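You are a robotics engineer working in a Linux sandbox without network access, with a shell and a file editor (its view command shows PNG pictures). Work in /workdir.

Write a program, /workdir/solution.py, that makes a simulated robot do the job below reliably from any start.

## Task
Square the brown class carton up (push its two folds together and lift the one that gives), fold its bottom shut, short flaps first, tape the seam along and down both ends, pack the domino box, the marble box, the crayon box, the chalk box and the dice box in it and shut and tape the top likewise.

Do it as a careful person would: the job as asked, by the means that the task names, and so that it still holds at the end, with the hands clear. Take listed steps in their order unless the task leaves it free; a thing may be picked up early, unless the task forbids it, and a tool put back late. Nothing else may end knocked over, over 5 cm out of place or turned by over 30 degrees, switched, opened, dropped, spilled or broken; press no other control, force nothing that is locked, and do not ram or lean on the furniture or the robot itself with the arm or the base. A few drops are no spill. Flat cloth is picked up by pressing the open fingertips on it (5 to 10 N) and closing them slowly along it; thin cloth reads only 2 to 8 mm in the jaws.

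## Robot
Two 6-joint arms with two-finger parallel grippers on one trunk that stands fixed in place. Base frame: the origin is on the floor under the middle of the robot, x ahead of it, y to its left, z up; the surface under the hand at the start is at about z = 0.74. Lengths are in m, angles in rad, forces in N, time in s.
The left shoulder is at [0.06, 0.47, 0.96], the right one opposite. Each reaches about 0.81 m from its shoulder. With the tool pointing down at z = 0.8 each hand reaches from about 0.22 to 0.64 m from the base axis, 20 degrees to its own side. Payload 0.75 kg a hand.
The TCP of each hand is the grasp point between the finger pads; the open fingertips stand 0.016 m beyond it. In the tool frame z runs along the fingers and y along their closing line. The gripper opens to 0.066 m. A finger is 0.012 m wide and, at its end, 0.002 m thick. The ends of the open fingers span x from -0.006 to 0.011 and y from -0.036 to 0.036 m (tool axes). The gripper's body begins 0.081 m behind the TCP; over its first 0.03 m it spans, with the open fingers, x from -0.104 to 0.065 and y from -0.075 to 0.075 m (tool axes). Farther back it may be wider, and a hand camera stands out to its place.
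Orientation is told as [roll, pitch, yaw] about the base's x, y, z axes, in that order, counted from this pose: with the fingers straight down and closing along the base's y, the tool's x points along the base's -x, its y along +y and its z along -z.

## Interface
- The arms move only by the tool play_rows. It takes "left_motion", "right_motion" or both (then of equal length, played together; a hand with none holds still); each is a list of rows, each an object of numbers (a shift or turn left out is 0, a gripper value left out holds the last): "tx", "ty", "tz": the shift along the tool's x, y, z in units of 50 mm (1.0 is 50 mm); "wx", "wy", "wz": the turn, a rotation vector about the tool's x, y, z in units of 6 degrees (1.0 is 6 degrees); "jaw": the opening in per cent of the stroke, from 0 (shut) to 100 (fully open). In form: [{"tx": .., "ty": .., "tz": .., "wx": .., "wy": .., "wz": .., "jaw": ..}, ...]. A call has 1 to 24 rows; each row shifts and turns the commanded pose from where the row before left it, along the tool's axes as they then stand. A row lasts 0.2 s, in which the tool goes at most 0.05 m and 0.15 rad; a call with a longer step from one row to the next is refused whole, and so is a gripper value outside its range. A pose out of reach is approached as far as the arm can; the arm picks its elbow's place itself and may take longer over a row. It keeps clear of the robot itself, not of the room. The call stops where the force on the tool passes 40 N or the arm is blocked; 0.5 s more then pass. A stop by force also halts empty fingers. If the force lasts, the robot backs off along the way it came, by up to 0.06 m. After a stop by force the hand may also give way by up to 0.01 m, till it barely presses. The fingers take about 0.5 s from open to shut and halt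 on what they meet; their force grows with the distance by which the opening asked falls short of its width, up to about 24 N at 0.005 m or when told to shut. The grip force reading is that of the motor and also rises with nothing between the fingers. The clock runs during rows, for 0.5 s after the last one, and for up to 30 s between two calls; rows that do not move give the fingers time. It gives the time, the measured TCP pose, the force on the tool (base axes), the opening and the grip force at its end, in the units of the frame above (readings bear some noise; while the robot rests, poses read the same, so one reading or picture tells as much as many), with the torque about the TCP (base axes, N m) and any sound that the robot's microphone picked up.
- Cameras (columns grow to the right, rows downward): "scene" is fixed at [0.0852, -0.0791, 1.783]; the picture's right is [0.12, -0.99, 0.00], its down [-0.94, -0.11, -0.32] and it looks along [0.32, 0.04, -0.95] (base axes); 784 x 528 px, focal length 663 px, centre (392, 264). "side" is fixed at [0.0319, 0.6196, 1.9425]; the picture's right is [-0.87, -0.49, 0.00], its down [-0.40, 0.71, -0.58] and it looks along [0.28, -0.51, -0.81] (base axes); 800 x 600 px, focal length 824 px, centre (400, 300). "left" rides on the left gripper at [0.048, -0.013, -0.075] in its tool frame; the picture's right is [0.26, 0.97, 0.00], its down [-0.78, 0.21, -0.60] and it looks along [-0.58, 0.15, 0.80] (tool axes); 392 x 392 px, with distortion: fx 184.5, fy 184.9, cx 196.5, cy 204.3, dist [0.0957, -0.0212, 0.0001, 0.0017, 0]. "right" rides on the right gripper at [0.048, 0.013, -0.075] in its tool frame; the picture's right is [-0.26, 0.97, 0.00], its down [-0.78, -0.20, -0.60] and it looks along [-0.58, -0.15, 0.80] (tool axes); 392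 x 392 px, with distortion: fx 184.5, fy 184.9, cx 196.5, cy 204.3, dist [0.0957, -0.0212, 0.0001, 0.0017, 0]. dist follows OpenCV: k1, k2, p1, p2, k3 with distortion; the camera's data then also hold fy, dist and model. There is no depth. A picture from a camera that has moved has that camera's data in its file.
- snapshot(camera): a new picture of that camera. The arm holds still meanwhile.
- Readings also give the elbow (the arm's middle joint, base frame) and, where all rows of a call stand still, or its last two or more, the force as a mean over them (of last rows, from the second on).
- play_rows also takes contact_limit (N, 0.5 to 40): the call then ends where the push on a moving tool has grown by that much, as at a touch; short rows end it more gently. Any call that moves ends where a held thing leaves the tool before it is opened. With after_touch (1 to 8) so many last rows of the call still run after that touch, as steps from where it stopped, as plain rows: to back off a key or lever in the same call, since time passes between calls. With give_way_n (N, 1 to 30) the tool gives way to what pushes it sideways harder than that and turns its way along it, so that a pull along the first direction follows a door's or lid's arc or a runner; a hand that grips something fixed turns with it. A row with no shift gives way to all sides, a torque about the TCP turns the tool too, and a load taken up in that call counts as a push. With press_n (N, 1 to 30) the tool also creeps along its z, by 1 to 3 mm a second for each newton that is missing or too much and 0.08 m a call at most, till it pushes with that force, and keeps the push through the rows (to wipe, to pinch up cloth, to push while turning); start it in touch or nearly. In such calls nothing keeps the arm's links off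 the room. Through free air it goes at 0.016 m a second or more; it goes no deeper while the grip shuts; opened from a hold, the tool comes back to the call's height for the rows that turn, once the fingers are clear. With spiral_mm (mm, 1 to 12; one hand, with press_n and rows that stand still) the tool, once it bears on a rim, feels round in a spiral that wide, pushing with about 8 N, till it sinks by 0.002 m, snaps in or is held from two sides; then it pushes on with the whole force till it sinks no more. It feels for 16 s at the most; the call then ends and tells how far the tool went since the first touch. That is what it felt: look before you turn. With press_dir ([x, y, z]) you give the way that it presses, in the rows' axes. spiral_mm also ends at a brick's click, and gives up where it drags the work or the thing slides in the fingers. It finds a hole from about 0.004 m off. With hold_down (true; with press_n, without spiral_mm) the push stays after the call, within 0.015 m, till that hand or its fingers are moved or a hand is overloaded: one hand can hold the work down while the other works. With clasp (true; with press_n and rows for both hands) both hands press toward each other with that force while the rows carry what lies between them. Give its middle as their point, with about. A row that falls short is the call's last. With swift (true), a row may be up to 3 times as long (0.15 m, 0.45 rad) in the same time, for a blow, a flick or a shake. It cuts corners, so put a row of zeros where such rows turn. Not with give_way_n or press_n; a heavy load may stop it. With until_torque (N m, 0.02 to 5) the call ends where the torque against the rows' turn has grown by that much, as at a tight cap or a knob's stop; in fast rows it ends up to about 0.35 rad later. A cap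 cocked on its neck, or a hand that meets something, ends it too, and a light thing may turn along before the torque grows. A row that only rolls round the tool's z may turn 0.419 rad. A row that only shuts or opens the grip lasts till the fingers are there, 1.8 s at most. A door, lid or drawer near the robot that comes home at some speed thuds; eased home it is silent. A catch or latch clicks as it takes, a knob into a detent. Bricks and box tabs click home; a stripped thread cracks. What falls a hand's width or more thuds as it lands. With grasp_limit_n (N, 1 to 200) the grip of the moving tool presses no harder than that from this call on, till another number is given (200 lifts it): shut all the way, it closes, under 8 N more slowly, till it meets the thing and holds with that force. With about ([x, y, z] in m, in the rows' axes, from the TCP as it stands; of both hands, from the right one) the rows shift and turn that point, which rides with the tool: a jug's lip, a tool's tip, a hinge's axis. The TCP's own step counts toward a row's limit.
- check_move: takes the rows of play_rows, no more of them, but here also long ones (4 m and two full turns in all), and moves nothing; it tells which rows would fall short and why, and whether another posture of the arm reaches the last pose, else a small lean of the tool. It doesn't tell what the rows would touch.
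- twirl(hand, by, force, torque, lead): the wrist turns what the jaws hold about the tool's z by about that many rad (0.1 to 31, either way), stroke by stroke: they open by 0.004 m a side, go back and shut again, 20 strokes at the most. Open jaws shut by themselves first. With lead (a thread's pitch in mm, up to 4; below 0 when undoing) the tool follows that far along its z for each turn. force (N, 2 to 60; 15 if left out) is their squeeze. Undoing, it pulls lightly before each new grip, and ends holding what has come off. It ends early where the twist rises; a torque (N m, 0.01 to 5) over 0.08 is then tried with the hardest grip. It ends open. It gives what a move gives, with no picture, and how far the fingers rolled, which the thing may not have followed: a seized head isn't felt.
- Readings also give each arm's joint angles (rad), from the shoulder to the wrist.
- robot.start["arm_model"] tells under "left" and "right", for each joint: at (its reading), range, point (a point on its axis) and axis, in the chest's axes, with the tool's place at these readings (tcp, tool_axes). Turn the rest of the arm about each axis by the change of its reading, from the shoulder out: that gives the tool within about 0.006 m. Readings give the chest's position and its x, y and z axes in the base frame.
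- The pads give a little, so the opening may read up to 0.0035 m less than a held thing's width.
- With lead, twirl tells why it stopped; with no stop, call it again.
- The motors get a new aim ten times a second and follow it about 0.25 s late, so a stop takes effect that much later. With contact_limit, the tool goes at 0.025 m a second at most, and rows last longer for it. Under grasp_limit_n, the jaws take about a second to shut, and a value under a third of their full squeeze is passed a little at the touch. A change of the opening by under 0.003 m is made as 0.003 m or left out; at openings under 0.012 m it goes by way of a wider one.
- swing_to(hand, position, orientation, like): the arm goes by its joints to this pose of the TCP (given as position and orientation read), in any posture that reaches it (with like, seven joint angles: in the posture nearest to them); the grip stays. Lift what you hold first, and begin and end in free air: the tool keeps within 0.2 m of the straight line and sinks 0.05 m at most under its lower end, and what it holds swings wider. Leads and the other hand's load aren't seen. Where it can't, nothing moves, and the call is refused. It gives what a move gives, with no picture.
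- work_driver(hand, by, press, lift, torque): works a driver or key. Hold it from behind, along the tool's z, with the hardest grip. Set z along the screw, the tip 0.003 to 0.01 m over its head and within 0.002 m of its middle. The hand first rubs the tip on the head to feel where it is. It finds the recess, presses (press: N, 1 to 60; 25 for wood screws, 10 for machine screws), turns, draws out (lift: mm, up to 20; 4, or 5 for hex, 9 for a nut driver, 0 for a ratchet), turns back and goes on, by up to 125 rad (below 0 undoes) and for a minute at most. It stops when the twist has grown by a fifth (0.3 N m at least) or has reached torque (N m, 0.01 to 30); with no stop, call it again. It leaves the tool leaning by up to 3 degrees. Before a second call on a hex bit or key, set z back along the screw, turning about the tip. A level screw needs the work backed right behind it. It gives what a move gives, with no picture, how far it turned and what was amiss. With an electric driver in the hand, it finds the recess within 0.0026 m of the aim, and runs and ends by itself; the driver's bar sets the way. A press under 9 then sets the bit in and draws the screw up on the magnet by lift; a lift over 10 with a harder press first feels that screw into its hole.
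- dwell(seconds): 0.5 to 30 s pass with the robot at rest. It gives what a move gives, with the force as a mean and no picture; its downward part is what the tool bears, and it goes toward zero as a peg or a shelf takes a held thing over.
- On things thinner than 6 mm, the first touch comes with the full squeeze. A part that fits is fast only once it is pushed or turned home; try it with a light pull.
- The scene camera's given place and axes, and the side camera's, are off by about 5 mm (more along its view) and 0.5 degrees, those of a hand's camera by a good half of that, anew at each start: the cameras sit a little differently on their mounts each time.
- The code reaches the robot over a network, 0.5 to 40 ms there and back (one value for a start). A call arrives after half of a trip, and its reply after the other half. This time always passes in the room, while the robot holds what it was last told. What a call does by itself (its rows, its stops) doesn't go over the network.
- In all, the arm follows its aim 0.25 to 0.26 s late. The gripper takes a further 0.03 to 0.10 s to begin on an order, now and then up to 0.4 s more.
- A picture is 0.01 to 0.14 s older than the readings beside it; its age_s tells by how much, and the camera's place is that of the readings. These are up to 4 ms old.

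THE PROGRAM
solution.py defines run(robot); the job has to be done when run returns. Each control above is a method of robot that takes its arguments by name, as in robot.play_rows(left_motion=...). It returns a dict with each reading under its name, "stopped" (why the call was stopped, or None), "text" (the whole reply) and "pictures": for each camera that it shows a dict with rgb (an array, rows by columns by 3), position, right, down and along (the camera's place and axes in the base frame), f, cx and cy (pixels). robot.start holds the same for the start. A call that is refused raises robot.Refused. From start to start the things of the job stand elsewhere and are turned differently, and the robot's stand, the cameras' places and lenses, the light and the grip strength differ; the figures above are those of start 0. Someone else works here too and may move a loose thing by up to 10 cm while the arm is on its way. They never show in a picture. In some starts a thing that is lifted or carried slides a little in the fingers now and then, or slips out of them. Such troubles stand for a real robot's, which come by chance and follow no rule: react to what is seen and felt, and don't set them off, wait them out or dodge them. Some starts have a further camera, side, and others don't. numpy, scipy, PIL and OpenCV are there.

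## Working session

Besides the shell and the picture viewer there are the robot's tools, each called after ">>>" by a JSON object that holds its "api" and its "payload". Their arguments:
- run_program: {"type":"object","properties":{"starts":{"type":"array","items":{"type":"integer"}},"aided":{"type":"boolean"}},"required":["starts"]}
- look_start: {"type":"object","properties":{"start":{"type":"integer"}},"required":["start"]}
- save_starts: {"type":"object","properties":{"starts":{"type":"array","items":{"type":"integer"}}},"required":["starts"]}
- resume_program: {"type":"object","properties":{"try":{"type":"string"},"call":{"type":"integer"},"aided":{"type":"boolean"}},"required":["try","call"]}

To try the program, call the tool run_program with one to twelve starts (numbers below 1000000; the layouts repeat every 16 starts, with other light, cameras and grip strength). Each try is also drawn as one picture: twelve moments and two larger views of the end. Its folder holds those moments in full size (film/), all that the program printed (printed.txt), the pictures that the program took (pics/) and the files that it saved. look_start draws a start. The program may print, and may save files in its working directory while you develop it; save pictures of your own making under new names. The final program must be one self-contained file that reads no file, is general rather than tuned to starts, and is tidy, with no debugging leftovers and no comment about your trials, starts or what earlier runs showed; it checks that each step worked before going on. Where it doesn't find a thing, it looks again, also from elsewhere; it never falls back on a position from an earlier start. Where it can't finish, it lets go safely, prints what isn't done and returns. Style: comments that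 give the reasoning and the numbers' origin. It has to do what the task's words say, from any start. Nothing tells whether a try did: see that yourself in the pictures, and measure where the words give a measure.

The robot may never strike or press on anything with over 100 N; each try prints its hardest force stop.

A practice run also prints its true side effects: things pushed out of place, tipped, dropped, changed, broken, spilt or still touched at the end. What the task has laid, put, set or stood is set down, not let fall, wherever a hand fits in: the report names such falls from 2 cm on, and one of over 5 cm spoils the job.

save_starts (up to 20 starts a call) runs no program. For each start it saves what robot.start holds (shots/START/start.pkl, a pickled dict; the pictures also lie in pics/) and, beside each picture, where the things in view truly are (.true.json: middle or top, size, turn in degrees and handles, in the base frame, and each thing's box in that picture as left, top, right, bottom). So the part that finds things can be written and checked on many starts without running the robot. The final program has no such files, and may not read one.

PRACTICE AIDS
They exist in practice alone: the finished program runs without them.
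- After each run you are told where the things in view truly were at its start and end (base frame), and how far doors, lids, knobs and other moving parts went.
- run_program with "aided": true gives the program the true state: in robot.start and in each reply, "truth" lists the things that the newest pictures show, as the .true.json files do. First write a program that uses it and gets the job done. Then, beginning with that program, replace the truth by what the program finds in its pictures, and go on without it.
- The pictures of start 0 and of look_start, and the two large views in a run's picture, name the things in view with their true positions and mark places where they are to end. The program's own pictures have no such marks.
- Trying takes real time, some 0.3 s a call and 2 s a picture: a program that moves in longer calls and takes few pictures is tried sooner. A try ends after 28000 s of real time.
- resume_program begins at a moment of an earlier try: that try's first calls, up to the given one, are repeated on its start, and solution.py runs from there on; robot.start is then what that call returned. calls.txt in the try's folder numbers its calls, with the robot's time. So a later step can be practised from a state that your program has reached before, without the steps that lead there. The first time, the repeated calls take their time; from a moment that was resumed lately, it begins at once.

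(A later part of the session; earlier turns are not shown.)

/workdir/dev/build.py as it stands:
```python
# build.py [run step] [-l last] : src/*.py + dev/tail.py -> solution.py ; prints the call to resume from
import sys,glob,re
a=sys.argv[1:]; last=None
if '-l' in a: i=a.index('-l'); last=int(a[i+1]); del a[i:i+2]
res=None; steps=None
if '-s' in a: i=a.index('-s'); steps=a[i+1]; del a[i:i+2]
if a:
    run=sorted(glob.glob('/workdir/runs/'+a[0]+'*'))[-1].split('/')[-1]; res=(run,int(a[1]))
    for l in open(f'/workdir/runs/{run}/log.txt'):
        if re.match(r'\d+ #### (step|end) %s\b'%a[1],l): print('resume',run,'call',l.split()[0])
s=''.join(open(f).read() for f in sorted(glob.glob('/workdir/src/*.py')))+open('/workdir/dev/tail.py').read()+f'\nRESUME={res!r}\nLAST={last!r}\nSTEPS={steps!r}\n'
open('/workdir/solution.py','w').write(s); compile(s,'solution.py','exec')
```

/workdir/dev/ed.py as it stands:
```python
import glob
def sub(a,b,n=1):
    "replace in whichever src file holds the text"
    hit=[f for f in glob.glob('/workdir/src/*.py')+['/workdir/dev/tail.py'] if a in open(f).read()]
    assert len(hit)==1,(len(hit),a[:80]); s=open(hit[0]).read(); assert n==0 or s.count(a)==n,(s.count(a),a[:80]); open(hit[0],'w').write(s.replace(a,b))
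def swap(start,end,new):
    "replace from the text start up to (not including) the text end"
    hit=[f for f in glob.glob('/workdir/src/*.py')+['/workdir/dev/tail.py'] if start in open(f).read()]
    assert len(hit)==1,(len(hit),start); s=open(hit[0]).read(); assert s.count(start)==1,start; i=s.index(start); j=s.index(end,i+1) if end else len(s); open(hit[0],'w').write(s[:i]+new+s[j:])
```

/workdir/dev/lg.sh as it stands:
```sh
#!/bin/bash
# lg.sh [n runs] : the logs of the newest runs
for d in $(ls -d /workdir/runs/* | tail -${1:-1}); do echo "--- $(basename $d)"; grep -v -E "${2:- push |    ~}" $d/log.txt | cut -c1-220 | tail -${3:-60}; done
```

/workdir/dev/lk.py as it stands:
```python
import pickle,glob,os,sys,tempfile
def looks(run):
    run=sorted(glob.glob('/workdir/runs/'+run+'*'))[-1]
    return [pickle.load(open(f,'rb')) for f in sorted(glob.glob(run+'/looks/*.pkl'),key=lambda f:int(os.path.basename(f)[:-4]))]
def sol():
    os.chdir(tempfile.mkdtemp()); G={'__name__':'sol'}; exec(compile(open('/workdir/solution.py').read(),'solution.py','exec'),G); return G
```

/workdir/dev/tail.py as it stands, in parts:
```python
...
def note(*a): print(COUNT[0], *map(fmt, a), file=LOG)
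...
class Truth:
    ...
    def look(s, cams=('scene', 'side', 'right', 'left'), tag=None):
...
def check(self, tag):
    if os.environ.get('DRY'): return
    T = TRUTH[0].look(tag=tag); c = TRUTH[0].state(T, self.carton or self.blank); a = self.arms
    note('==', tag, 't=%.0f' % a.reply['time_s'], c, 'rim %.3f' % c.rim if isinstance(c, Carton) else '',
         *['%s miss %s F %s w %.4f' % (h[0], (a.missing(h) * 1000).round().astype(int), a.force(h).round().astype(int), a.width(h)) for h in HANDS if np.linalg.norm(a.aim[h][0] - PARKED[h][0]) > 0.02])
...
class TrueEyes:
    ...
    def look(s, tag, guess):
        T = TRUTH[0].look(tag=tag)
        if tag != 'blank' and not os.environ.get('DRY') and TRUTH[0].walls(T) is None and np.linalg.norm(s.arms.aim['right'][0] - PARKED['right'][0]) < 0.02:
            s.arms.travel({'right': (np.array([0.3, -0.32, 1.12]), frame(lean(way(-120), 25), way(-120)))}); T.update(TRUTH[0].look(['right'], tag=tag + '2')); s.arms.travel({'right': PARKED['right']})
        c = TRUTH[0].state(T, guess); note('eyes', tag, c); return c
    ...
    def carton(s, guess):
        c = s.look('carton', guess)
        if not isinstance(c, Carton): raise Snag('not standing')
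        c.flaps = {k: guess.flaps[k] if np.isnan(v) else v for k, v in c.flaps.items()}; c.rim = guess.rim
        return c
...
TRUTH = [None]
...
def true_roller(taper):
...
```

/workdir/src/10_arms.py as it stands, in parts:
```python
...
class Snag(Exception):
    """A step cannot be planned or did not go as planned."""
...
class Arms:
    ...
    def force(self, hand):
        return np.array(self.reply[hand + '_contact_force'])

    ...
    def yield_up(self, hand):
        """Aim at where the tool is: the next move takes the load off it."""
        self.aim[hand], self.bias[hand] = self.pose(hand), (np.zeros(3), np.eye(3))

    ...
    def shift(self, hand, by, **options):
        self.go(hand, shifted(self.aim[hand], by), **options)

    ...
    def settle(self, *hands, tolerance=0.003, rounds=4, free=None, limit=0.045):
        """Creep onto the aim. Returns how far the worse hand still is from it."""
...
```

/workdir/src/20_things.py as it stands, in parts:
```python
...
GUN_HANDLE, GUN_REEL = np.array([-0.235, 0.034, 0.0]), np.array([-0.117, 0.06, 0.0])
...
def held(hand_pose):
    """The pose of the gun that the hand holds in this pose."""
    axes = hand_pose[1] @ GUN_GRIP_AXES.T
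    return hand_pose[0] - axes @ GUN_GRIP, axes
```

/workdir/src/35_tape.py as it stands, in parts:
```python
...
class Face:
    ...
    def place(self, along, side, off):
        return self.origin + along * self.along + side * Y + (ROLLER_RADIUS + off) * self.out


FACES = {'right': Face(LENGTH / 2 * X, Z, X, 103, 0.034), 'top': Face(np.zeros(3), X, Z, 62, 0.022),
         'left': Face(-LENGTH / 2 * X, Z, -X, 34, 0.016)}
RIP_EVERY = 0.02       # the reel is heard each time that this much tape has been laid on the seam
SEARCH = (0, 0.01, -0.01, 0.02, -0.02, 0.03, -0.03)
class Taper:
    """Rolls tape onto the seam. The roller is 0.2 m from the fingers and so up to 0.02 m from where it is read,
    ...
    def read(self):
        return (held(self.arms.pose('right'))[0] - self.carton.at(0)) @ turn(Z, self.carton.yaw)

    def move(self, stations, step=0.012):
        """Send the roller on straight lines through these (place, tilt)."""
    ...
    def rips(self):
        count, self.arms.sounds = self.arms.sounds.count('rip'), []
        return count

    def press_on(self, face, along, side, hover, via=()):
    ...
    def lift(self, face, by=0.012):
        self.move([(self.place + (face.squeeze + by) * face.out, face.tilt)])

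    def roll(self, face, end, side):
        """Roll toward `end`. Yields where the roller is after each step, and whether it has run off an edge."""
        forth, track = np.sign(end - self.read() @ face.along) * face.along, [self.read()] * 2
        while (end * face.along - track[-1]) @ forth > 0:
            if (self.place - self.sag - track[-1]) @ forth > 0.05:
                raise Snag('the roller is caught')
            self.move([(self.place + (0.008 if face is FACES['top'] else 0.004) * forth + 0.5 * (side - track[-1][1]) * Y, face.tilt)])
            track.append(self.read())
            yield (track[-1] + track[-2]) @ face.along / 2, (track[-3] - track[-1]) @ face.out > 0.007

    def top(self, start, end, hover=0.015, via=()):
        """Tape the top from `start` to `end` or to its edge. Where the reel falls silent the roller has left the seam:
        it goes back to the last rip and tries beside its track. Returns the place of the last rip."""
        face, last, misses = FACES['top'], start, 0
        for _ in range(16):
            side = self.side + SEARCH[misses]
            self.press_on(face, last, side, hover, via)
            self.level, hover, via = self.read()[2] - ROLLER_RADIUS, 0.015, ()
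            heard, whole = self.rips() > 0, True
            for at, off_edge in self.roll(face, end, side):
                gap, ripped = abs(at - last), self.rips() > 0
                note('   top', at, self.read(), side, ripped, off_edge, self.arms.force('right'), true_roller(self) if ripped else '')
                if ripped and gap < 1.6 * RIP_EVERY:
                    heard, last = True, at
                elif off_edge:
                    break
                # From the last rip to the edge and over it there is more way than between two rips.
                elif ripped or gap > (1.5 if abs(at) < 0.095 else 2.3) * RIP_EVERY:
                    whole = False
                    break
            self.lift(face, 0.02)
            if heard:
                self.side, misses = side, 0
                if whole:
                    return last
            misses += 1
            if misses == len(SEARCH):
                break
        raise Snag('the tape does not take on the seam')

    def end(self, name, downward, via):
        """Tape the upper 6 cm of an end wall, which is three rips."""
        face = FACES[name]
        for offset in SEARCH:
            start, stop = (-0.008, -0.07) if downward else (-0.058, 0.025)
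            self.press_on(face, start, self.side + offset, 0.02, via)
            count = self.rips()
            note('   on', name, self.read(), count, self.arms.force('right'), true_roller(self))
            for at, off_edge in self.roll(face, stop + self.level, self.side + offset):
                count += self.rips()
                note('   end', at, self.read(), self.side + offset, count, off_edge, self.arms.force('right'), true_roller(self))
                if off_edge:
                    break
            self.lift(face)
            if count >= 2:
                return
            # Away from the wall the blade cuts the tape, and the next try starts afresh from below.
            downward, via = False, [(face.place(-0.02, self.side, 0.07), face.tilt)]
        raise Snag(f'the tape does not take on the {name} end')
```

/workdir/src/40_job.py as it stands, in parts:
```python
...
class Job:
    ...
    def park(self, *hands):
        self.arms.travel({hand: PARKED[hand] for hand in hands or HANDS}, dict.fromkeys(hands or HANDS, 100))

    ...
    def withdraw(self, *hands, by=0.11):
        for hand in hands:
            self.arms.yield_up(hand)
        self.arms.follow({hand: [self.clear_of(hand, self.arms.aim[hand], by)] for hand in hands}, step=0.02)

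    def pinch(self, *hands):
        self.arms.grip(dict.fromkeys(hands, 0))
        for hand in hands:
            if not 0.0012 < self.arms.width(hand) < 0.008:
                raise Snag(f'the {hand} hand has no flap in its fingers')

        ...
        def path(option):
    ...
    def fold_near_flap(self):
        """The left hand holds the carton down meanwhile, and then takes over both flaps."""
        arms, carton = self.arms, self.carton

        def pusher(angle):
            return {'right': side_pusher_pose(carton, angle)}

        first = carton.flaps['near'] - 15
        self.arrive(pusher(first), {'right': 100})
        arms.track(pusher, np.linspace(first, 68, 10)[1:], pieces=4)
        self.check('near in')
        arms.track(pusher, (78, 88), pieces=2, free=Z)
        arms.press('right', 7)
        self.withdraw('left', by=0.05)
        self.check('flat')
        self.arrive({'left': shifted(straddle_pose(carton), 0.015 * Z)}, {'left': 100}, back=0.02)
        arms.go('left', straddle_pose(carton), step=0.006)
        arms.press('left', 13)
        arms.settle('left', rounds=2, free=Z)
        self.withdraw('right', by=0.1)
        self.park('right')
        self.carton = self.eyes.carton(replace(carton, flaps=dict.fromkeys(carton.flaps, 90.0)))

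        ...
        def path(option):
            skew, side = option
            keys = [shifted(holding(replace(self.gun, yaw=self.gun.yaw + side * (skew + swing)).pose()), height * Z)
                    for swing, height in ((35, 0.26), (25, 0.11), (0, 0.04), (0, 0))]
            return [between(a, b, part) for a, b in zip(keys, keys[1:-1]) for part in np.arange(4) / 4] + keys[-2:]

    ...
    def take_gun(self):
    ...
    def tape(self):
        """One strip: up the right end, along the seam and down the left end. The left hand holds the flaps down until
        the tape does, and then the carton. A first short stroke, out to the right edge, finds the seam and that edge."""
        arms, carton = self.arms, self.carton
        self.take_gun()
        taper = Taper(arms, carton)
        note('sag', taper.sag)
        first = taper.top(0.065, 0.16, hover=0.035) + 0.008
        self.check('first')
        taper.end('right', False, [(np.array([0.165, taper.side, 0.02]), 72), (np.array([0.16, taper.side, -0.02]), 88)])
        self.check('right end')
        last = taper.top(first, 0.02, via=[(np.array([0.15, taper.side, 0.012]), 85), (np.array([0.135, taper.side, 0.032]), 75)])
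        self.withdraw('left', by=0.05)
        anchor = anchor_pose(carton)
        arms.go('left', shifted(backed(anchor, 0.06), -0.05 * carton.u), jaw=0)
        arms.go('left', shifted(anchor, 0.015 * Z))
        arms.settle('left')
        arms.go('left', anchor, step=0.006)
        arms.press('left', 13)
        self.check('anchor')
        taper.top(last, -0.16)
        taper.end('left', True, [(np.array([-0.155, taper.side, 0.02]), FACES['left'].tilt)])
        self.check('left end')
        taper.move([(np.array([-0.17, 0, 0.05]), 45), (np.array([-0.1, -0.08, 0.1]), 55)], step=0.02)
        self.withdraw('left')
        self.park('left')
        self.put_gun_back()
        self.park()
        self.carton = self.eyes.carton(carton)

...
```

```bash
cd /workdir && python3 - <<'E'
import sys; sys.path.insert(0,'/workdir/dev')
from ed import *
sub("Z, X, 103, 0.034)","Z, X, 110, 0.034)")
sub("Z, -X, 34, 0.016)","Z, -X, 22, 0.018)")
sub("self.place + (0.008 if face is FACES['top'] else 0.004) * forth","self.place + 0.008 * forth")
sub("self.arms.force('right'), true_roller(self) if ripped else '')","self.arms.force('right'))")
swap("    def end(self, name",None,'''    def end(self, name, via):
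        """Tape the upper 5 cm of an end wall, which is three rips. The gun rocks in the fingers as it bears on the
        wall and the roller sinks by up to 3 cm unseen, so it starts low and rolls up until it runs off the edge."""
        face = FACES[name]
        for offset in SEARCH[:3]:
            self.press_on(face, -0.045, self.side + offset, 0.02, via)
            count = self.rips()
            note('   on', name, self.read(), count, self.arms.force('right'), true_roller(self))
            for at, off_edge in self.roll(face, 0.035 + self.level, self.side + offset):
                count += self.rips()
                note('   end', at, self.read(), self.side + offset, count, off_edge, self.arms.force('right'))
                if count >= 4 or off_edge:
                    break
            self.lift(face)
            if count >= 3:
                return
            via = [(face.place(0.01, self.side, 0.03), face.tilt)]
        raise Snag(f'the tape does not take on the {name} end')
''')
sub("taper.end('right', False, ","taper.end('right', ")
sub("taper.end('left', True, [(np.array([-0.155, taper.side, 0.02]), FACES['left'].tilt)])","taper.end('left', [(np.array([-0.165, taper.side, 0.02]), 35)])")
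sub("""        self.withdraw('left', by=0.05)
        anchor""","""        self.unload('left')
        anchor""")
sub("""        self.withdraw('left', by=0.05)
        self.check('flat')""","""        self.unload('left')
        self.check('flat')""")
sub("""        self.withdraw('left')
        self.park('left')
        self.put""","""        self.unload('left')
        self.withdraw('left', by=0.06)
        self.park('left')
        self.put""")
sub("""        self.withdraw('right', by=0.1)
        self.park('right')
        self.carton = self.eyes.carton(replace(carton, flaps=dict""","""        self.withdraw('right', by=0.1)
        self.park('right')
        self.carton = self.eyes.carton(replace(carton, flaps=dict""")
sub("    def pinch(self, *hands):",'''    def unload(self, hand):
        """Lift a hand that presses on the carton straight up: on a slant it would drag the carton along."""
        self.arms.yield_up(hand)
        self.arms.shift(hand, 0.035 * Z, step=0.012)
        self.arms.settle(hand, rounds=1)

    def pinch(self, *hands):''')
E
python3 dev/build.py 078 8 -s "j.tape();look_ends(j)"
```

```text
resume 078_start12 call 267
```

>>> {"api": "resume_program", "payload": {"try": "078_start12", "call": 267, "aided": true}}

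```text
start 12: the program ran to its end; ended at 636 s after 223 calls; force stops 0; side effects: class carton back bottom is still touched; class carton front bottom is still touched; class gun is still touched; picture: runs/080_start12/film.png
truly, at the start (base frame, m): domino box middle [0.512, 0.089, 0.767], turned 15.0 degrees; brown class carton inside top [0.352, -0.153, 0.828], turned -101.0 degrees; marble box middle [0.389, 0.036, 0.768], turned 8.0 degrees; crayon box middle [0.355, 0.203, 0.763], turned 10.0 degrees; chalk box middle [0.492, 0.187, 0.762], turned 17.0 degrees; dice box middle [0.375, 0.119, 0.765], turned 14.0 degrees; brown class carton left wall middle [0.402, -0.128, 0.749], turned to 2.0 degrees (shut 90.0, open 0.0); brown class carton left bottom flap middle [0.314, -0.11, 0.749], turned to 0.0 degrees (shut 90.0, open 0.0); brown class carton front bottom flap middle [0.304, -0.144, 0.742], turned to 0.0 degrees (shut 90.0, open 0.0); brown class carton left top flap middle [0.491, -0.145, 0.749], turned to 0.0 degrees (shut 90.0, open 0.0); brown class carton back wall middle [0.363, -0.329, 0.752], turned to 178.0 degrees (shut 90.0, open 0.0); brown class carton front top flap middle [0.488, -0.18, 0.742], turned to 0.0 degrees (shut 90.0, open 0.0); brown class carton back bottom flap middle [0.27, -0.31, 0.752], turned to 0.0 degrees (shut 90.0, open 0.0); brown class carton back top flap middle [0.455, -0.347, 0.752], turned to 0.0 degrees (shut 90.0, open 0.0); brown class carton right wall middle [0.356, -0.363, 0.745], turned to 2.0 degrees (shut 90.0, open 0.0); brown class carton right bottom flap middle [0.267, -0.346, 0.745], turned to -0.0 degrees (shut 90.0, open 0.0)
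truly, at the end (base frame, m): brown class carton middle [0.327, -0.229, 0.876], turned -48.0 degrees; domino box middle [0.512, 0.089, 0.767], turned 15.0 degrees; brown class carton inside top [0.393, -0.171, 0.919], turned -48.0 degrees; marble box middle [0.389, 0.036, 0.768], turned 7.0 degrees; crayon box middle [0.355, 0.203, 0.763], turned 10.0 degrees; chalk box middle [0.492, 0.187, 0.762], turned 17.0 degrees; dice box middle [0.375, 0.119, 0.765], turned 14.0 degrees; brown class carton left bottom flap middle [0.341, -0.114, 0.921], turned to 90.0 degrees (shut 90.0, open 0.0); brown class carton front bottom flap middle [0.36, -0.2, 0.928], turned to 87.0 degrees (shut 90.0, open 0.0); brown class carton right bottom flap middle [0.446, -0.231, 0.921], turned to 90.0 degrees (shut 90.0, open 0.0); brown class carton left wall middle [0.312, -0.082, 0.875], turned to 88.9 degrees (shut 90.0, open 0.0); brown class carton back bottom flap middle [0.427, -0.145, 0.924], turned to 90.3 degrees (shut 90.0, open 0.0); blue tape gun middle [0.369, -0.287, 0.969], turned -106.0 degrees; brown class carton back wall middle [0.459, -0.117, 0.873], turned to 91.1 degrees (shut 90.0, open 0.0); brown class carton right wall middle [0.474, -0.264, 0.875], turned to 88.9 degrees (shut 90.0, open 0.0); brown class carton left top flap middle [0.31, -0.083, 0.785], turned to -0.6 degrees (shut 90.0, open 0.0)
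truly, parts that move: brown class carton left wall turns from 90 (shut) to 0 (open) degrees: 2 at the start, 2 to 90.5 on the way, 88.9 at the end; brown class carton left bottom flap turns from 90 (shut) to 0 (open) degrees: 0 at the start, 0 to 90 on the way, 90 at the end; brown class carton front bottom flap turns from 90 (shut) to 0 (open) degrees: 0 at the start, 0 to 90.3 on the way, 87 at the end; brown class carton left top flap turns from 90 (shut) to 0 (open) degrees: 0 at the start, -0.7 to 0 on the way, -0.6 at the end; brown class carton back wall turns from 90 (shut) to 0 (open) degrees: 178 at the start, 89.5 to 178 on the way, 91.1 at the end; brown class carton front top flap turns from 90 (shut) to 0 (open) degrees: 0 at the start, -2 to 3.3 on the way, -2 at the end; brown class carton back bottom flap turns from 90 (shut) to 0 (open) degrees: 0 at the start, 0 to 90.3 on the way, 90.3 at the end; brown class carton back top flap turns from 90 (shut) to 0 (open) degrees: 0 at the start, 0 to 0 on the way, 0 at the end
failed 0 Snag('the roller does not meet the carton')
```

```bash
cd /workdir; dev/lg.sh 1 "    ~|heard: rip|top.*False False" 70 | cut -c1-150
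```

```text
--- 080_start12
267 #### step 0 <lambda> t=434
275 sag [0.    0.    0.009]
284    top 0.089 [ 0.094 -0.006  0.023] 0.000 True False [-1.4  1.   4.6]
288    top 0.129 [ 0.134 -0.01   0.009] 0.000 False True [-0.3 -2.3 -5. ]
290 == first t=466 C(0.418,-0.164 y-33.5 c90 L90 R90 N88 F90) rim 0.926 l miss [ -3  -1 -17] F [ 1 -2 13] w 0.0655 r miss [3 2 4] F [-3 -1 -6] w 0.021
291   !! heard: snap
299    on right [ 0.12  -0.003 -0.036] 0 [10.3 -2.1 -3.5] true [ 0.136  0.002 -0.06 ] tilt 102
300    end -0.032 [ 0.12  -0.003 -0.029] 0.000 0 False [ 4.1 -2.4 -5.8]
301    end -0.021 [ 0.119  0.    -0.013] 0.000 1 False [ 1.1 -2.  -6.1]
302    end -0.007 [ 0.119  0.001 -0.002] 0.000 1 False [-1.  -3.5 -6.5]
303    end 0.002 [0.119 0.    0.007] 0.000 2 False [-0.6 -4.  -6.4]
304    end 0.011 [0.12  0.    0.015] 0.000 2 False [-2.1 -3.9 -6.6]
305    end 0.020 [0.117 0.001 0.026] 0.000 3 False [-2.1 -2.7 -5. ]
306    end 0.030 [0.112 0.003 0.034] 0.000 3 True [-1.9 -2.5 -4.4]
308 == right end t=482 C(0.418,-0.164 y-33.5 c90 L90 R90 N88 F90) rim 0.926 l miss [ -3  -1 -17] F [ 0 -3 12] w 0.0655 r miss [-1  3  1] F [-5 -1 -6] 
309   !! heard: snap
463   !! heard: snap
489 FAILED Snag('the roller does not meet the carton') press_on:650 < top:671 < tape:1137 < <lambda>:1 < run:1308
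490 == failed t=636 C(0.393,-0.173 y-48.3 c89 L90 R90 N87 F90) rim 0.925 l miss [ -1  -2 -16] F [-3  2 13] w 0.0655 r miss [-1  2 -8] F [-2 -1  4] w 0
```

```bash
cd /workdir && awk '$1>=275 && $1<=345' runs/080*/log.txt | grep -v "~" | cut -c1-120 | head -70;  grep "~" runs/080*/log.txt | awk 'NR%9==0' | cut -c1-150 | sed -n 4,26p
```

```text
275 sag [0.    0.    0.009]
282    top 0.069 [0.07  0.005 0.023] 0.000 False False [1.6 4.7 6.6]
283    top 0.076 [ 0.083 -0.     0.023] 0.000 False False [1.  2.1 4.5]
284   !! heard: rip
284    top 0.089 [ 0.094 -0.006  0.023] 0.000 True False [-1.4  1.   4.6]
285    top 0.099 [ 0.103 -0.004  0.023] 0.000 False False [-2.2 -0.6  5.5]
286    top 0.106 [ 0.109 -0.002  0.023] 0.000 False False [-2.8 -0.9  6.3]
287    top 0.117 [ 0.125 -0.005  0.02 ] 0.000 False False [ 0.6  0.1 -2.5]
288    top 0.129 [ 0.134 -0.01   0.009] 0.000 False True [-0.3 -2.3 -5. ]
290 == first t=466 C(0.418,-0.164 y-33.5 c90 L90 R90 N88 F90) rim 0.926 l miss [ -3  -1 -17] F [ 1 -2 13] w 0.0655 r mis
291   !! heard: snap
299    on right [ 0.12  -0.003 -0.036] 0 [10.3 -2.1 -3.5] true [ 0.136  0.002 -0.06 ] tilt 102
300    end -0.032 [ 0.12  -0.003 -0.029] 0.000 0 False [ 4.1 -2.4 -5.8]
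301   !! heard: rip
301    end -0.021 [ 0.119  0.    -0.013] 0.000 1 False [ 1.1 -2.  -6.1]
302    end -0.007 [ 0.119  0.001 -0.002] 0.000 1 False [-1.  -3.5 -6.5]
303   !! heard: rip
303    end 0.002 [0.119 0.    0.007] 0.000 2 False [-0.6 -4.  -6.4]
304    end 0.011 [0.12  0.    0.015] 0.000 2 False [-2.1 -3.9 -6.6]
305   !! heard: rip
305    end 0.020 [0.117 0.001 0.026] 0.000 3 False [-2.1 -2.7 -5. ]
306    end 0.030 [0.112 0.003 0.034] 0.000 3 True [-1.9 -2.5 -4.4]
308 == right end t=482 C(0.418,-0.164 y-33.5 c90 L90 R90 N88 F90) rim 0.926 l miss [ -3  -1 -17] F [ 0 -3 12] w 0.0655 r
309   !! heard: snap
315    top 0.098 [0.098 0.003 0.025] 0.000 False False [5.5 4.  4.1]
316    top 0.095 [0.093 0.001 0.025] 0.000 False False [5.3 4.2 4.9]
317    top 0.089 [0.086 0.001 0.026] 0.000 False False [5.2 4.1 4.6]
318    top 0.081 [0.076 0.    0.026] 0.000 False False [5.5 4.4 4.6]
319    top 0.073 [ 0.07  -0.     0.026] 0.000 False False [5.  5.1 4.7]
320    top 0.066 [ 0.062 -0.     0.026] 0.000 False False [5.2 5.  4.7]
327    top 0.101 [0.099 0.011 0.024] 0.010 False False [2.8 1.8 6.3]
328    top 0.096 [0.093 0.009 0.022] 0.010 False False [2.3 0.6 4.2]
329    top 0.090 [0.087 0.008 0.02 ] 0.010 False False [2.8 2.2 3.7]
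330    top 0.083 [0.08  0.009 0.02 ] 0.010 False False [2.9 2.4 3.5]
331    top 0.075 [0.07  0.009 0.02 ] 0.010 False False [3.  1.5 3.4]
332    top 0.066 [0.062 0.01  0.019] 0.010 False False [2.3 0.5 2.8]
340    top 0.099 [ 0.099 -0.007  0.026] -0.010 False False [5.4 4.4 4.7]
341    top 0.095 [ 0.092 -0.008  0.026] -0.010 False False [5.3 4.6 2.6]
342    top 0.088 [ 0.084 -0.008  0.026] -0.010 False False [4.8 3.8 4. ]
343    top 0.080 [ 0.077 -0.01   0.026] -0.010 False False [6.  3.8 4.3]
344    top 0.072 [ 0.067 -0.01   0.026] -0.010 False False [5.4 5.1 3.6]
345    top 0.063 [ 0.059 -0.01   0.026] -0.010 False False [4.7 5.7 3.3]
305     ~ r t=479.7 at [ 0.595 -0.27   1.132] miss [-9 21  0] rot [1 3 0] bias [0 0 0] F [-2 -3 -5] w 0.0229 q [ 0.1  0.6  0.7  0.7  1.5 -0.7]
315     ~ r t=490.2 at [ 0.445 -0.175  1.14 ] miss [  0  -5 -11] rot [ 0  2 -2] bias [0 0 0] F [6 4 4] w 0.0217 q [ 0.7 -0.1  1.7 -0.2  0.7 -0.4]
324     ~ r t=497.9 at [ 0.462 -0.166  1.151] miss [ 3 -1  1] rot [ 0 -1  1] bias [0 0 0] F [ 1  0 -3] w 0.0217 q [ 0.7 -0.   1.5 -0.2  0.8 -0.4]
333     ~ r t=505.1 at [ 0.416 -0.146  1.165] miss [3 2 6] rot [ 0 -1  1] bias [0 0 0] F [-2 -1 -6] w 0.0217 q [ 0.8 -0.1  1.5 -0.3  0.9 -0.2]
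342     ~ r t=512.4 at [ 0.427 -0.176  1.14 ] miss [ -1  -6 -11] rot [ 0  2 -2] bias [0 0 0] F [5 4 4] w 0.0217 q [ 0.7 -0.1  1.7 -0.2  0.7 -0.4]
351     ~ r t=520.3 at [ 0.469 -0.159  1.142] miss [ 1 -2 -4] rot [0 0 0] bias [0 0 0] F [2 2 6] w 0.0217 q [ 0.7  0.   1.5 -0.2  0.7 -0.4]
360     ~ r t=527.4 at [ 0.414 -0.133  1.164] miss [3 1 7] rot [ 0 -1  1] bias [0 0 0] F [-1 -2 -5] w 0.0217 q [ 0.9 -0.1  1.5 -0.3  0.9 -0.2]
369     ~ r t=534.9 at [ 0.42  -0.181  1.14 ] miss [  0  -5 -11] rot [ 1  2 -2] bias [0 0 0] F [5 4 3] w 0.0217 q [ 0.7 -0.2  1.8 -0.2  0.7 -0.4]
378     ~ r t=543.0 at [ 0.468 -0.15   1.141] miss [  3  -4 -12] rot [ 0  2 -1] bias [0 0 0] F [2 2 7] w 0.0217 q [ 0.7  0.   1.5 -0.2  0.7 -0.4]
387     ~ r t=550.7 at [ 0.434 -0.2    1.155] miss [ 0 -2 11] rot [ 0 -2  1] bias [0 0 0] F [ 3  2 -2] w 0.0217 q [ 0.7 -0.2  1.7 -0.1  0.8 -0.4]
396     ~ r t=557.6 at [ 0.407 -0.189  1.141] miss [  0  -4 -11] rot [ 0  3 -2] bias [0 0 0] F [5 5 4] w 0.0217 q [ 0.8 -0.2  1.8 -0.3  0.7 -0.4]
405     ~ r t=565.5 at [ 0.441 -0.192  1.141] miss [  3  -3 -11] rot [ 0  2 -1] bias [0 0 0] F [1 2 7] w 0.0217 q [ 0.7 -0.1  1.7 -0.2  0.7 -0.5]
414     ~ r t=573.0 at [ 0.43  -0.211  1.155] miss [ 5  1 11] rot [ 0 -2  1] bias [0 0 0] F [-1 -2 -4] w 0.0217 q [ 0.6 -0.2  1.7 -0.1  0.8 -0.5]
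423     ~ r t=579.9 at [ 0.395 -0.193  1.14 ] miss [  1  -6 -11] rot [ 0  3 -2] bias [0 0 0] F [7 5 4] w 0.0217 q [ 0.8 -0.3  1.8 -0.3  0.7 -0.3]
432     ~ r t=587.8 at [ 0.44  -0.183  1.139] miss [ 2 -1 -9] rot [ 1  2 -2] bias [0 0 0] F [3 2 5] w 0.0217 q [ 0.7 -0.1  1.7 -0.2  0.7 -0.4]
441     ~ r t=595.5 at [ 0.423 -0.219  1.156] miss [7 0 9] rot [ 0 -2  1] bias [0 0 0] F [ 0  1 -6] w 0.0217 q [ 0.6 -0.2  1.7 -0.1  0.8 -0.5]
450     ~ r t=602.8 at [ 0.413 -0.205  1.101] miss [-11  14  -2] rot [ 4  3 -1] bias [0 0 0] F [ 8 -2  1] w 0.0235 q [ 0.7 -0.2  1.9 -0.3  0.6 -0.3]
459     ~ r t=611.2 at [ 0.43  -0.209  1.129] miss [7 4 5] rot [ 0 -1  1] bias [0 0 0] F [-2 -2 -5] w 0.0217 q [ 0.7 -0.2  1.8 -0.1  0.7 -0.5]
468     ~ r t=618.5 at [ 0.416 -0.196  1.076] miss [-13  18   0] rot [ 5  3 -1] bias [0 0 0] F [ 7 -4 -2] w 0.0244 q [ 0.8 -0.2  2.  -0.4  0.5 -0.2]
477     ~ r t=626.3 at [ 0.422 -0.228  1.105] miss [9 4 6] rot [-1 -2  1] bias [0 0 0] F [-3 -1 -4] w 0.0191 q [ 0.6 -0.2  1.9 -0.1  0.6 -0.5]
486     ~ r t=634.0 at [ 0.399 -0.214  1.   ] miss [ 2  2 -6] rot [-1  0  1] bias [0 0 0] F [-1 -1  1] w 0.0188 q [ 0.8 -0.2  2.3 -1.2  0.3  0.6]
```

View /workdir/runs/080_start12/film.png

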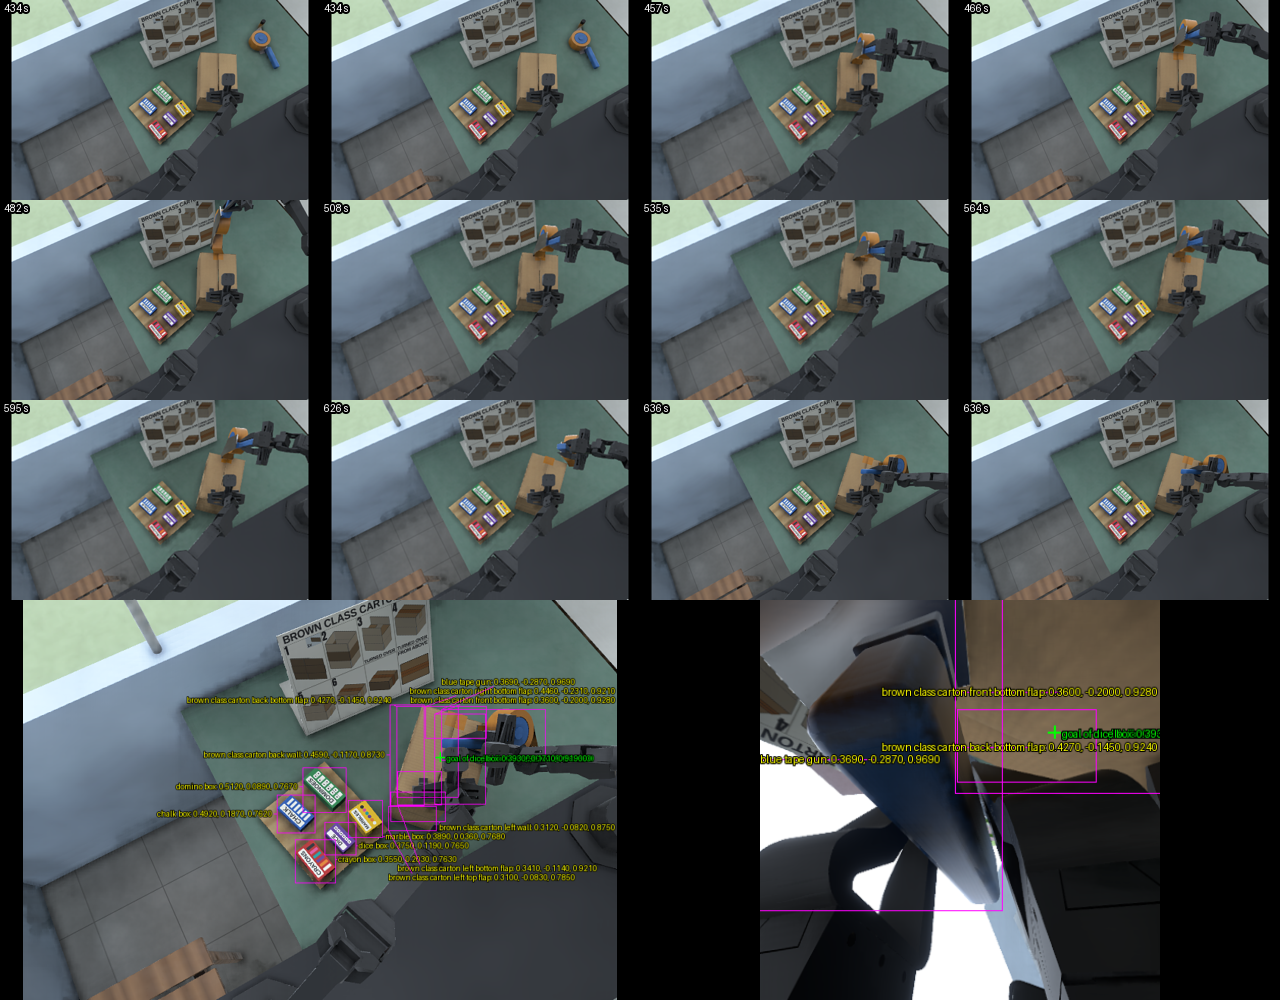

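```bash
cd /workdir && cat > dev/gunlooks.py <<'E'
import sys; sys.path.insert(0,'/workdir/dev')
from lk import *
runs=sys.argv[1:]; LL=[looks(r) for r in runs]; G=sol(); globals().update(G)
for r,L in zip(runs,LL):
  for l in L:
    g=l['truth'].get('blue tape gun')
    if not g or not g.get('handles') or l['widths']['right']>0.03: continue
    ro,A=held(l['poses']['right']); e=A.T@(np.array(g['centre'])-np.array(g['handles'][0])); h=A.T@(np.array(g['handles'][0])-ro)-GUN_HANDLE
    print(r,l['call'],l['tag'],'handle off',(h*1000).round(),'rock %.1f swivel %.1f'%(np.degrees(np.arctan2(e[1],e[0])-np.arctan2(0.017,0.0934)),np.degrees(np.arcsin(e[2]/0.095))))
E
python3 dev/gunlooks.py 075 076 078 079 080; grep "~" runs/080*/log.txt | sed -n 1,9p | cut -c1-160;  grep "~" runs/078*/log.txt | awk '$1>267' | sed -n 1,9p | cut -c1-160
```

```text
075 266 first handle off [ 5. -3. -0.] rock -0.1 swivel 0.8
075 267 failed handle off [ 5. -3. -0.] rock -0.1 swivel 0.8
076 266 first handle off [ 6. -3.  0.] rock -0.2 swivel 0.3
076 285 failed handle off [13. -1.  2.] rock 1.6 swivel -1.9
078 291 first handle off [ 6. -3.  1.] rock -0.3 swivel 0.9
078 460 failed handle off [21. -2.  5.] rock 4.7 swivel -3.9
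079 292 first handle off [10. -3.  5.] rock -0.3 swivel -4.5
079 339 right end handle off [16. -3.  4.] rock 4.8 swivel -2.1
079 371 anchor handle off [12. -4.  5.] rock -0.3 swivel -3.2
079 759 failed handle off [ 8. -4.  5.] rock -7.3 swivel 1.8
080 290 first handle off [10. -4.  4.] rock 0.0 swivel -4.1
080 308 right end handle off [16. -2.  4.] rock 3.8 swivel -3.9
080 490 failed handle off [ 11.  -7. -13.] rock 7.9 swivel 58.1
268     ~ r t=438.3 at [ 0.418 -0.595  1.022] miss [ 1  0 -3] rot [-1  1  1] bias [0 0 0] F [0 0 1] w 0.0589 q [-0.  -0.2  2.1 -0.8  0.9 -1.7]
269     ~ r t=441.0 at [ 0.435 -0.576  0.821] miss [-3 -5 -4] rot [-1  1  1] bias [0 0 0] F [0 0 0] w 0.0589 q [-0.2  0.3  2.5 -2.6  0.4 -0.3]
270     ~ r t=441.7 at [ 0.435 -0.577  0.801] miss [-1  0 -2] rot [0 0 0] bias [-2 -4 -4] F [1 0 1] w 0.0589 q [-0.2  0.3  2.5 -2.9  0.5 -0.1]
271     ~ r t=442.9 at [ 0.432 -0.575  0.759] miss [ 2 -2  0] rot [ 0 -1 -1] bias [-2 -4 -4] F [-1  0  2] w 0.0589 q [-0.2  0.5  2.5 -2.9  0.6 -0.1]
272     ~ r t=444.3 at [ 0.433 -0.575  0.759] miss [ 2 -3  0] rot [ 0 -1 -1] bias [-2 -4 -4] F [-2  0  2] w 0.0229 q [-0.2  0.5  2.5 -2.9  0.6 -0.1]
273     ~ r t=448.4 at [ 0.412 -0.597  1.001] miss [ 7  2 18] rot [ 0 -2 -1] bias [-2 -4 -4] F [ 1  0 -6] w 0.0220 q [-0.  -0.2  2.2 -0.9  0.9 -1.7]
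274     ~ r t=453.3 at [ 0.427 -0.161  1.212] miss [2 0 5] rot [ 0 -1  1] bias [0 0 0] F [-1 -1 -5] w 0.0217 q [ 0.8 -0.1  1.4 -0.2  1.  -0.4]
275     ~ r t=454.5 at [ 0.43  -0.157  1.185] miss [-1 -5  7] rot [ 0 -2  1] bias [0 0 0] F [ 2  2 -3] w 0.0217 q [ 0.8 -0.1  1.5 -0.2  0.9 -0.3]
276     ~ r t=455.2 at [ 0.428 -0.155  1.162] miss [-4 -4 11] rot [ 0 -2  1] bias [0 0 0] F [ 2  2 -3] w 0.0217 q [ 0.8 -0.1  1.5 -0.2  0.9 -0.3]
268     ~ r t=438.3 at [ 0.418 -0.594  1.022] miss [ 2 -1 -3] rot [-1  1  1] bias [0 0 0] F [0 1 1] w 0.0589 q [-0.  -0.2  2.1 -0.8  0.9 -1.7]
269     ~ r t=441.0 at [ 0.435 -0.576  0.821] miss [-3 -5 -4] rot [-1  1  0] bias [0 0 0] F [ 1 -1  1] w 0.0589 q [-0.2  0.3  2.5 -2.6  0.4 -0.3]
270     ~ r t=441.9 at [ 0.435 -0.576  0.8  ] miss [-1 -1 -1] rot [0 0 0] bias [-2 -4 -4] F [ 0 -1  1] w 0.0589 q [-0.2  0.3  2.5 -2.9  0.5 -0.1]
271     ~ r t=443.0 at [ 0.431 -0.576  0.759] miss [ 3 -1  0] rot [ 0 -1  0] bias [-2 -4 -4] F [-1  0  1] w 0.0589 q [-0.2  0.5  2.5 -2.9  0.6 -0.1]
272     ~ r t=443.7 at [ 0.434 -0.577  0.759] miss [ 0 -1  0] rot [0 0 0] bias [ 0 -5 -4] F [-1  0  2] w 0.0589 q [-0.2  0.5  2.5 -2.9  0.6 -0.1]
273     ~ r t=445.1 at [ 0.435 -0.575  0.759] miss [-1 -2  0] rot [0 0 0] bias [ 0 -5 -4] F [-1  2  3] w 0.0226 q [-0.2  0.5  2.5 -2.9  0.6 -0. ]
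274     ~ r t=449.2 at [ 0.416 -0.598  1.002] miss [ 4  3 17] rot [ 0 -2  0] bias [ 0 -5 -4] F [ 0 -1 -6] w 0.0220 q [-0.  -0.2  2.2 -0.9  0.9 -1.7]
275     ~ r t=453.4 at [ 0.426 -0.162  1.214] miss [3 1 3] rot [ 0 -1  0] bias [0 0 0] F [-1 -2 -7] w 0.0217 q [ 0.8 -0.1  1.4 -0.2  1.  -0.4]
276     ~ r t=454.6 at [ 0.429 -0.158  1.183] miss [ 0 -3  8] rot [ 0 -2  0] bias [0 0 0] F [ 2  3 -2] w 0.0217 q [ 0.8 -0.1  1.5 -0.2  0.9 -0.3]
```

```bash
cd /workdir && cat >> dev/tail.py <<'E'

def peek(j):
    j.take_gun(); t = Taper(j.arms, j.carton)
    for place, tilt in (((0.09, 0, 0.045), 62), ((0.09, 0.02, 0.03), 62), ((0.03, -0.015, 0.03), 62), ((0.165, 0, 0.0), 85)):
        t.move([(np.array(place) + t.sag, tilt)]); note(t.read(), true_roller(t)); TRUTH[0].look(['left'], tag='peek')
    TRUTH[0].look(['right'], tag='peek')
E
python3 dev/build.py 078 8 -s "peek(j)"
```

```text
resume 078_start12 call 267
```

>>> {"api": "resume_program", "payload": {"try": "078_start12", "call": 267, "aided": true}}

```text
start 12: the program ran to its end; ended at 463 s after 21 calls; force stops 0; side effects: class carton back bottom is still touched; class carton front bottom is still touched; class gun is still touched; picture: runs/081_start12/film.png
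truly, at the start (base frame, m): domino box middle [0.512, 0.089, 0.767], turned 15.0 degrees; brown class carton inside top [0.352, -0.153, 0.828], turned -101.0 degrees; marble box middle [0.389, 0.036, 0.768], turned 8.0 degrees; crayon box middle [0.355, 0.203, 0.763], turned 10.0 degrees; chalk box middle [0.492, 0.187, 0.762], turned 17.0 degrees; dice box middle [0.375, 0.119, 0.765], turned 14.0 degrees; brown class carton left wall middle [0.402, -0.128, 0.749], turned to 2.0 degrees (shut 90.0, open 0.0); brown class carton left bottom flap middle [0.314, -0.11, 0.749], turned to 0.0 degrees (shut 90.0, open 0.0); brown class carton front bottom flap middle [0.304, -0.144, 0.742], turned to 0.0 degrees (shut 90.0, open 0.0); brown class carton left top flap middle [0.491, -0.145, 0.749], turned to 0.0 degrees (shut 90.0, open 0.0); brown class carton back wall middle [0.363, -0.329, 0.752], turned to 178.0 degrees (shut 90.0, open 0.0); brown class carton front top flap middle [0.488, -0.18, 0.742], turned to 0.0 degrees (shut 90.0, open 0.0); brown class carton back bottom flap middle [0.27, -0.31, 0.752], turned to 0.0 degrees (shut 90.0, open 0.0); brown class carton back top flap middle [0.455, -0.347, 0.752], turned to 0.0 degrees (shut 90.0, open 0.0); brown class carton right wall middle [0.356, -0.363, 0.745], turned to 2.0 degrees (shut 90.0, open 0.0); brown class carton right bottom flap middle [0.267, -0.346, 0.745], turned to -0.0 degrees (shut 90.0, open 0.0)
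truly, at the end (base frame, m): brown class carton middle [0.37, -0.238, 0.876], turned -33.0 degrees; domino box middle [0.512, 0.089, 0.767], turned 15.0 degrees; brown class carton inside top [0.418, -0.165, 0.92], turned -33.0 degrees; marble box middle [0.389, 0.036, 0.768], turned 7.0 degrees; crayon box middle [0.355, 0.203, 0.763], turned 10.0 degrees; chalk box middle [0.492, 0.187, 0.762], turned 17.0 degrees; dice box middle [0.375, 0.119, 0.765], turned 14.0 degrees; brown class carton left bottom flap middle [0.352, -0.121, 0.922], turned to 90.0 degrees (shut 90.0, open 0.0); brown class carton left wall middle [0.316, -0.098, 0.876], turned to 90.3 degrees (shut 90.0, open 0.0); brown class carton front bottom flap middle [0.394, -0.201, 0.929], turned to 87.2 degrees (shut 90.0, open 0.0); blue tape gun middle [0.582, -0.279, 1.063], turned -16.0 degrees; brown class carton back bottom flap middle [0.441, -0.128, 0.926], turned to 90.3 degrees (shut 90.0, open 0.0); brown class carton back wall middle [0.465, -0.092, 0.875], turned to 89.7 degrees (shut 90.0, open 0.0); brown class carton right bottom flap middle [0.483, -0.208, 0.922], turned to 90.0 degrees (shut 90.0, open 0.0); brown class carton left top flap middle [0.315, -0.098, 0.786], turned to -0.7 degrees (shut 90.0, open 0.0); brown class carton front top flap middle [0.369, -0.239, 0.783], turned to -0.7 degrees (shut 90.0, open 0.0)
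truly, parts that move: brown class carton left wall turns from 90 (shut) to 0 (open) degrees: 2 at the start, 2 to 90.3 on the way, 90.3 at the end; brown class carton left bottom flap turns from 90 (shut) to 0 (open) degrees: 0 at the start, 0 to 90 on the way, 90 at the end; brown class carton front bottom flap turns from 90 (shut) to 0 (open) degrees: 0 at the start, 0 to 87.2 on the way, 87.2 at the end; brown class carton left top flap turns from 90 (shut) to 0 (open) degrees: 0 at the start, -0.7 to 0 on the way, -0.7 at the end; brown class carton back wall turns from 90 (shut) to 0 (open) degrees: 178 at the start, 89.7 to 178 on the way, 89.7 at the end; brown class carton front top flap turns from 90 (shut) to 0 (open) degrees: 0 at the start, -0.7 to 0 on the way, -0.7 at the end; brown class carton back bottom flap turns from 90 (shut) to 0 (open) degrees: 0 at the start, 0 to 90.3 on the way, 90.3 at the end; brown class carton back top flap turns from 90 (shut) to 0 (open) degrees: 0 at the start, 0 to 0 on the way, 0 at the end
```

```bash
cd /workdir && dev/lg.sh 1; cat dev/pk.py; python3 - <<'E'
import cv2,glob,numpy as np
r=sorted(glob.glob('/workdir/runs/*'))[-1]
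fs=sorted(glob.glob(r+'/pics/*left.png'))[-4:]+sorted(glob.glob(r+'/pics/*right.png'))[-1:]+sorted(glob.glob(r+'/pics/*side.png'))[-4:-3]
ims=[cv2.resize(cv2.imread(f),(560,560)) for f in fs]
cv2.imwrite('v/m.png',np.vstack([np.hstack(ims[:3]),np.hstack(ims[3:])]))
E
```

```text
--- 081_start12
267 #### step 0 <lambda> t=434
277 [ 0.083 -0.001  0.044] true [0.084 0.007 0.035] tilt 64
280 [0.084 0.014 0.032] true [0.083 0.023 0.023] tilt 64
283 [ 0.023 -0.014  0.029] true [ 0.022 -0.004  0.02 ] tilt 63
285   !! heard: rip
286 [ 0.162 -0.004  0.005] true [ 0.155 -0.004 -0.006] tilt 88
288 #### end 1
import sys,glob,cv2,numpy as np,os
# pk.py run cols size name[:x0,y0,x1,y1] ... : picks pictures (index from the end if negative: side-1) into v/m.png
run=sorted(glob.glob('/workdir/runs/'+sys.argv[1]+'*'))[-1]; cols=int(sys.argv[2]); S=int(sys.argv[3]); ims=[]
import re
for a in sys.argv[4:]:
    nm,*c=a.split(':'); cam,i=re.match(r'([a-z]+)(-?\d+)',nm).groups()
    fs=[f for f in sorted(glob.glob(run+f'/pics/*_{cam}.png'),key=lambda f:int(os.path.basename(f).split('_')[0])) if not os.path.basename(f).startswith('000')]
    f=fs[int(i)]; im=cv2.imread(f)
    if c: x0,y0,x1,y1=map(int,c[0].split(',')); im=im[y0:y1,x0:x1]
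    k=S/max(im.shape[:2]); im=cv2.resize(im,None,fx=k,fy=k,interpolation=cv2.INTER_CUBIC if k>1 else cv2.INTER_AREA)
    im=(255*(im/255.)**float(os.environ.get('GAM',0.8))).astype(np.uint8); cv2.putText(im,os.path.basename(f)[:-4],(3,14),0,0.5,(0,255,255),1); ims.append(im)
h=max(i.shape[0] for i in ims); w=max(i.shape[1] for i in ims)
out=np.zeros((h*((len(ims)+cols-1)//cols),w*cols,3),np.uint8)
for k,i in enumerate(ims): out[k//cols*h:k//cols*h+i.shape[0],k%cols*w:k%cols*w+i.shape[1]]=i
cv2.imwrite('/workdir/v/m.png',out)
```

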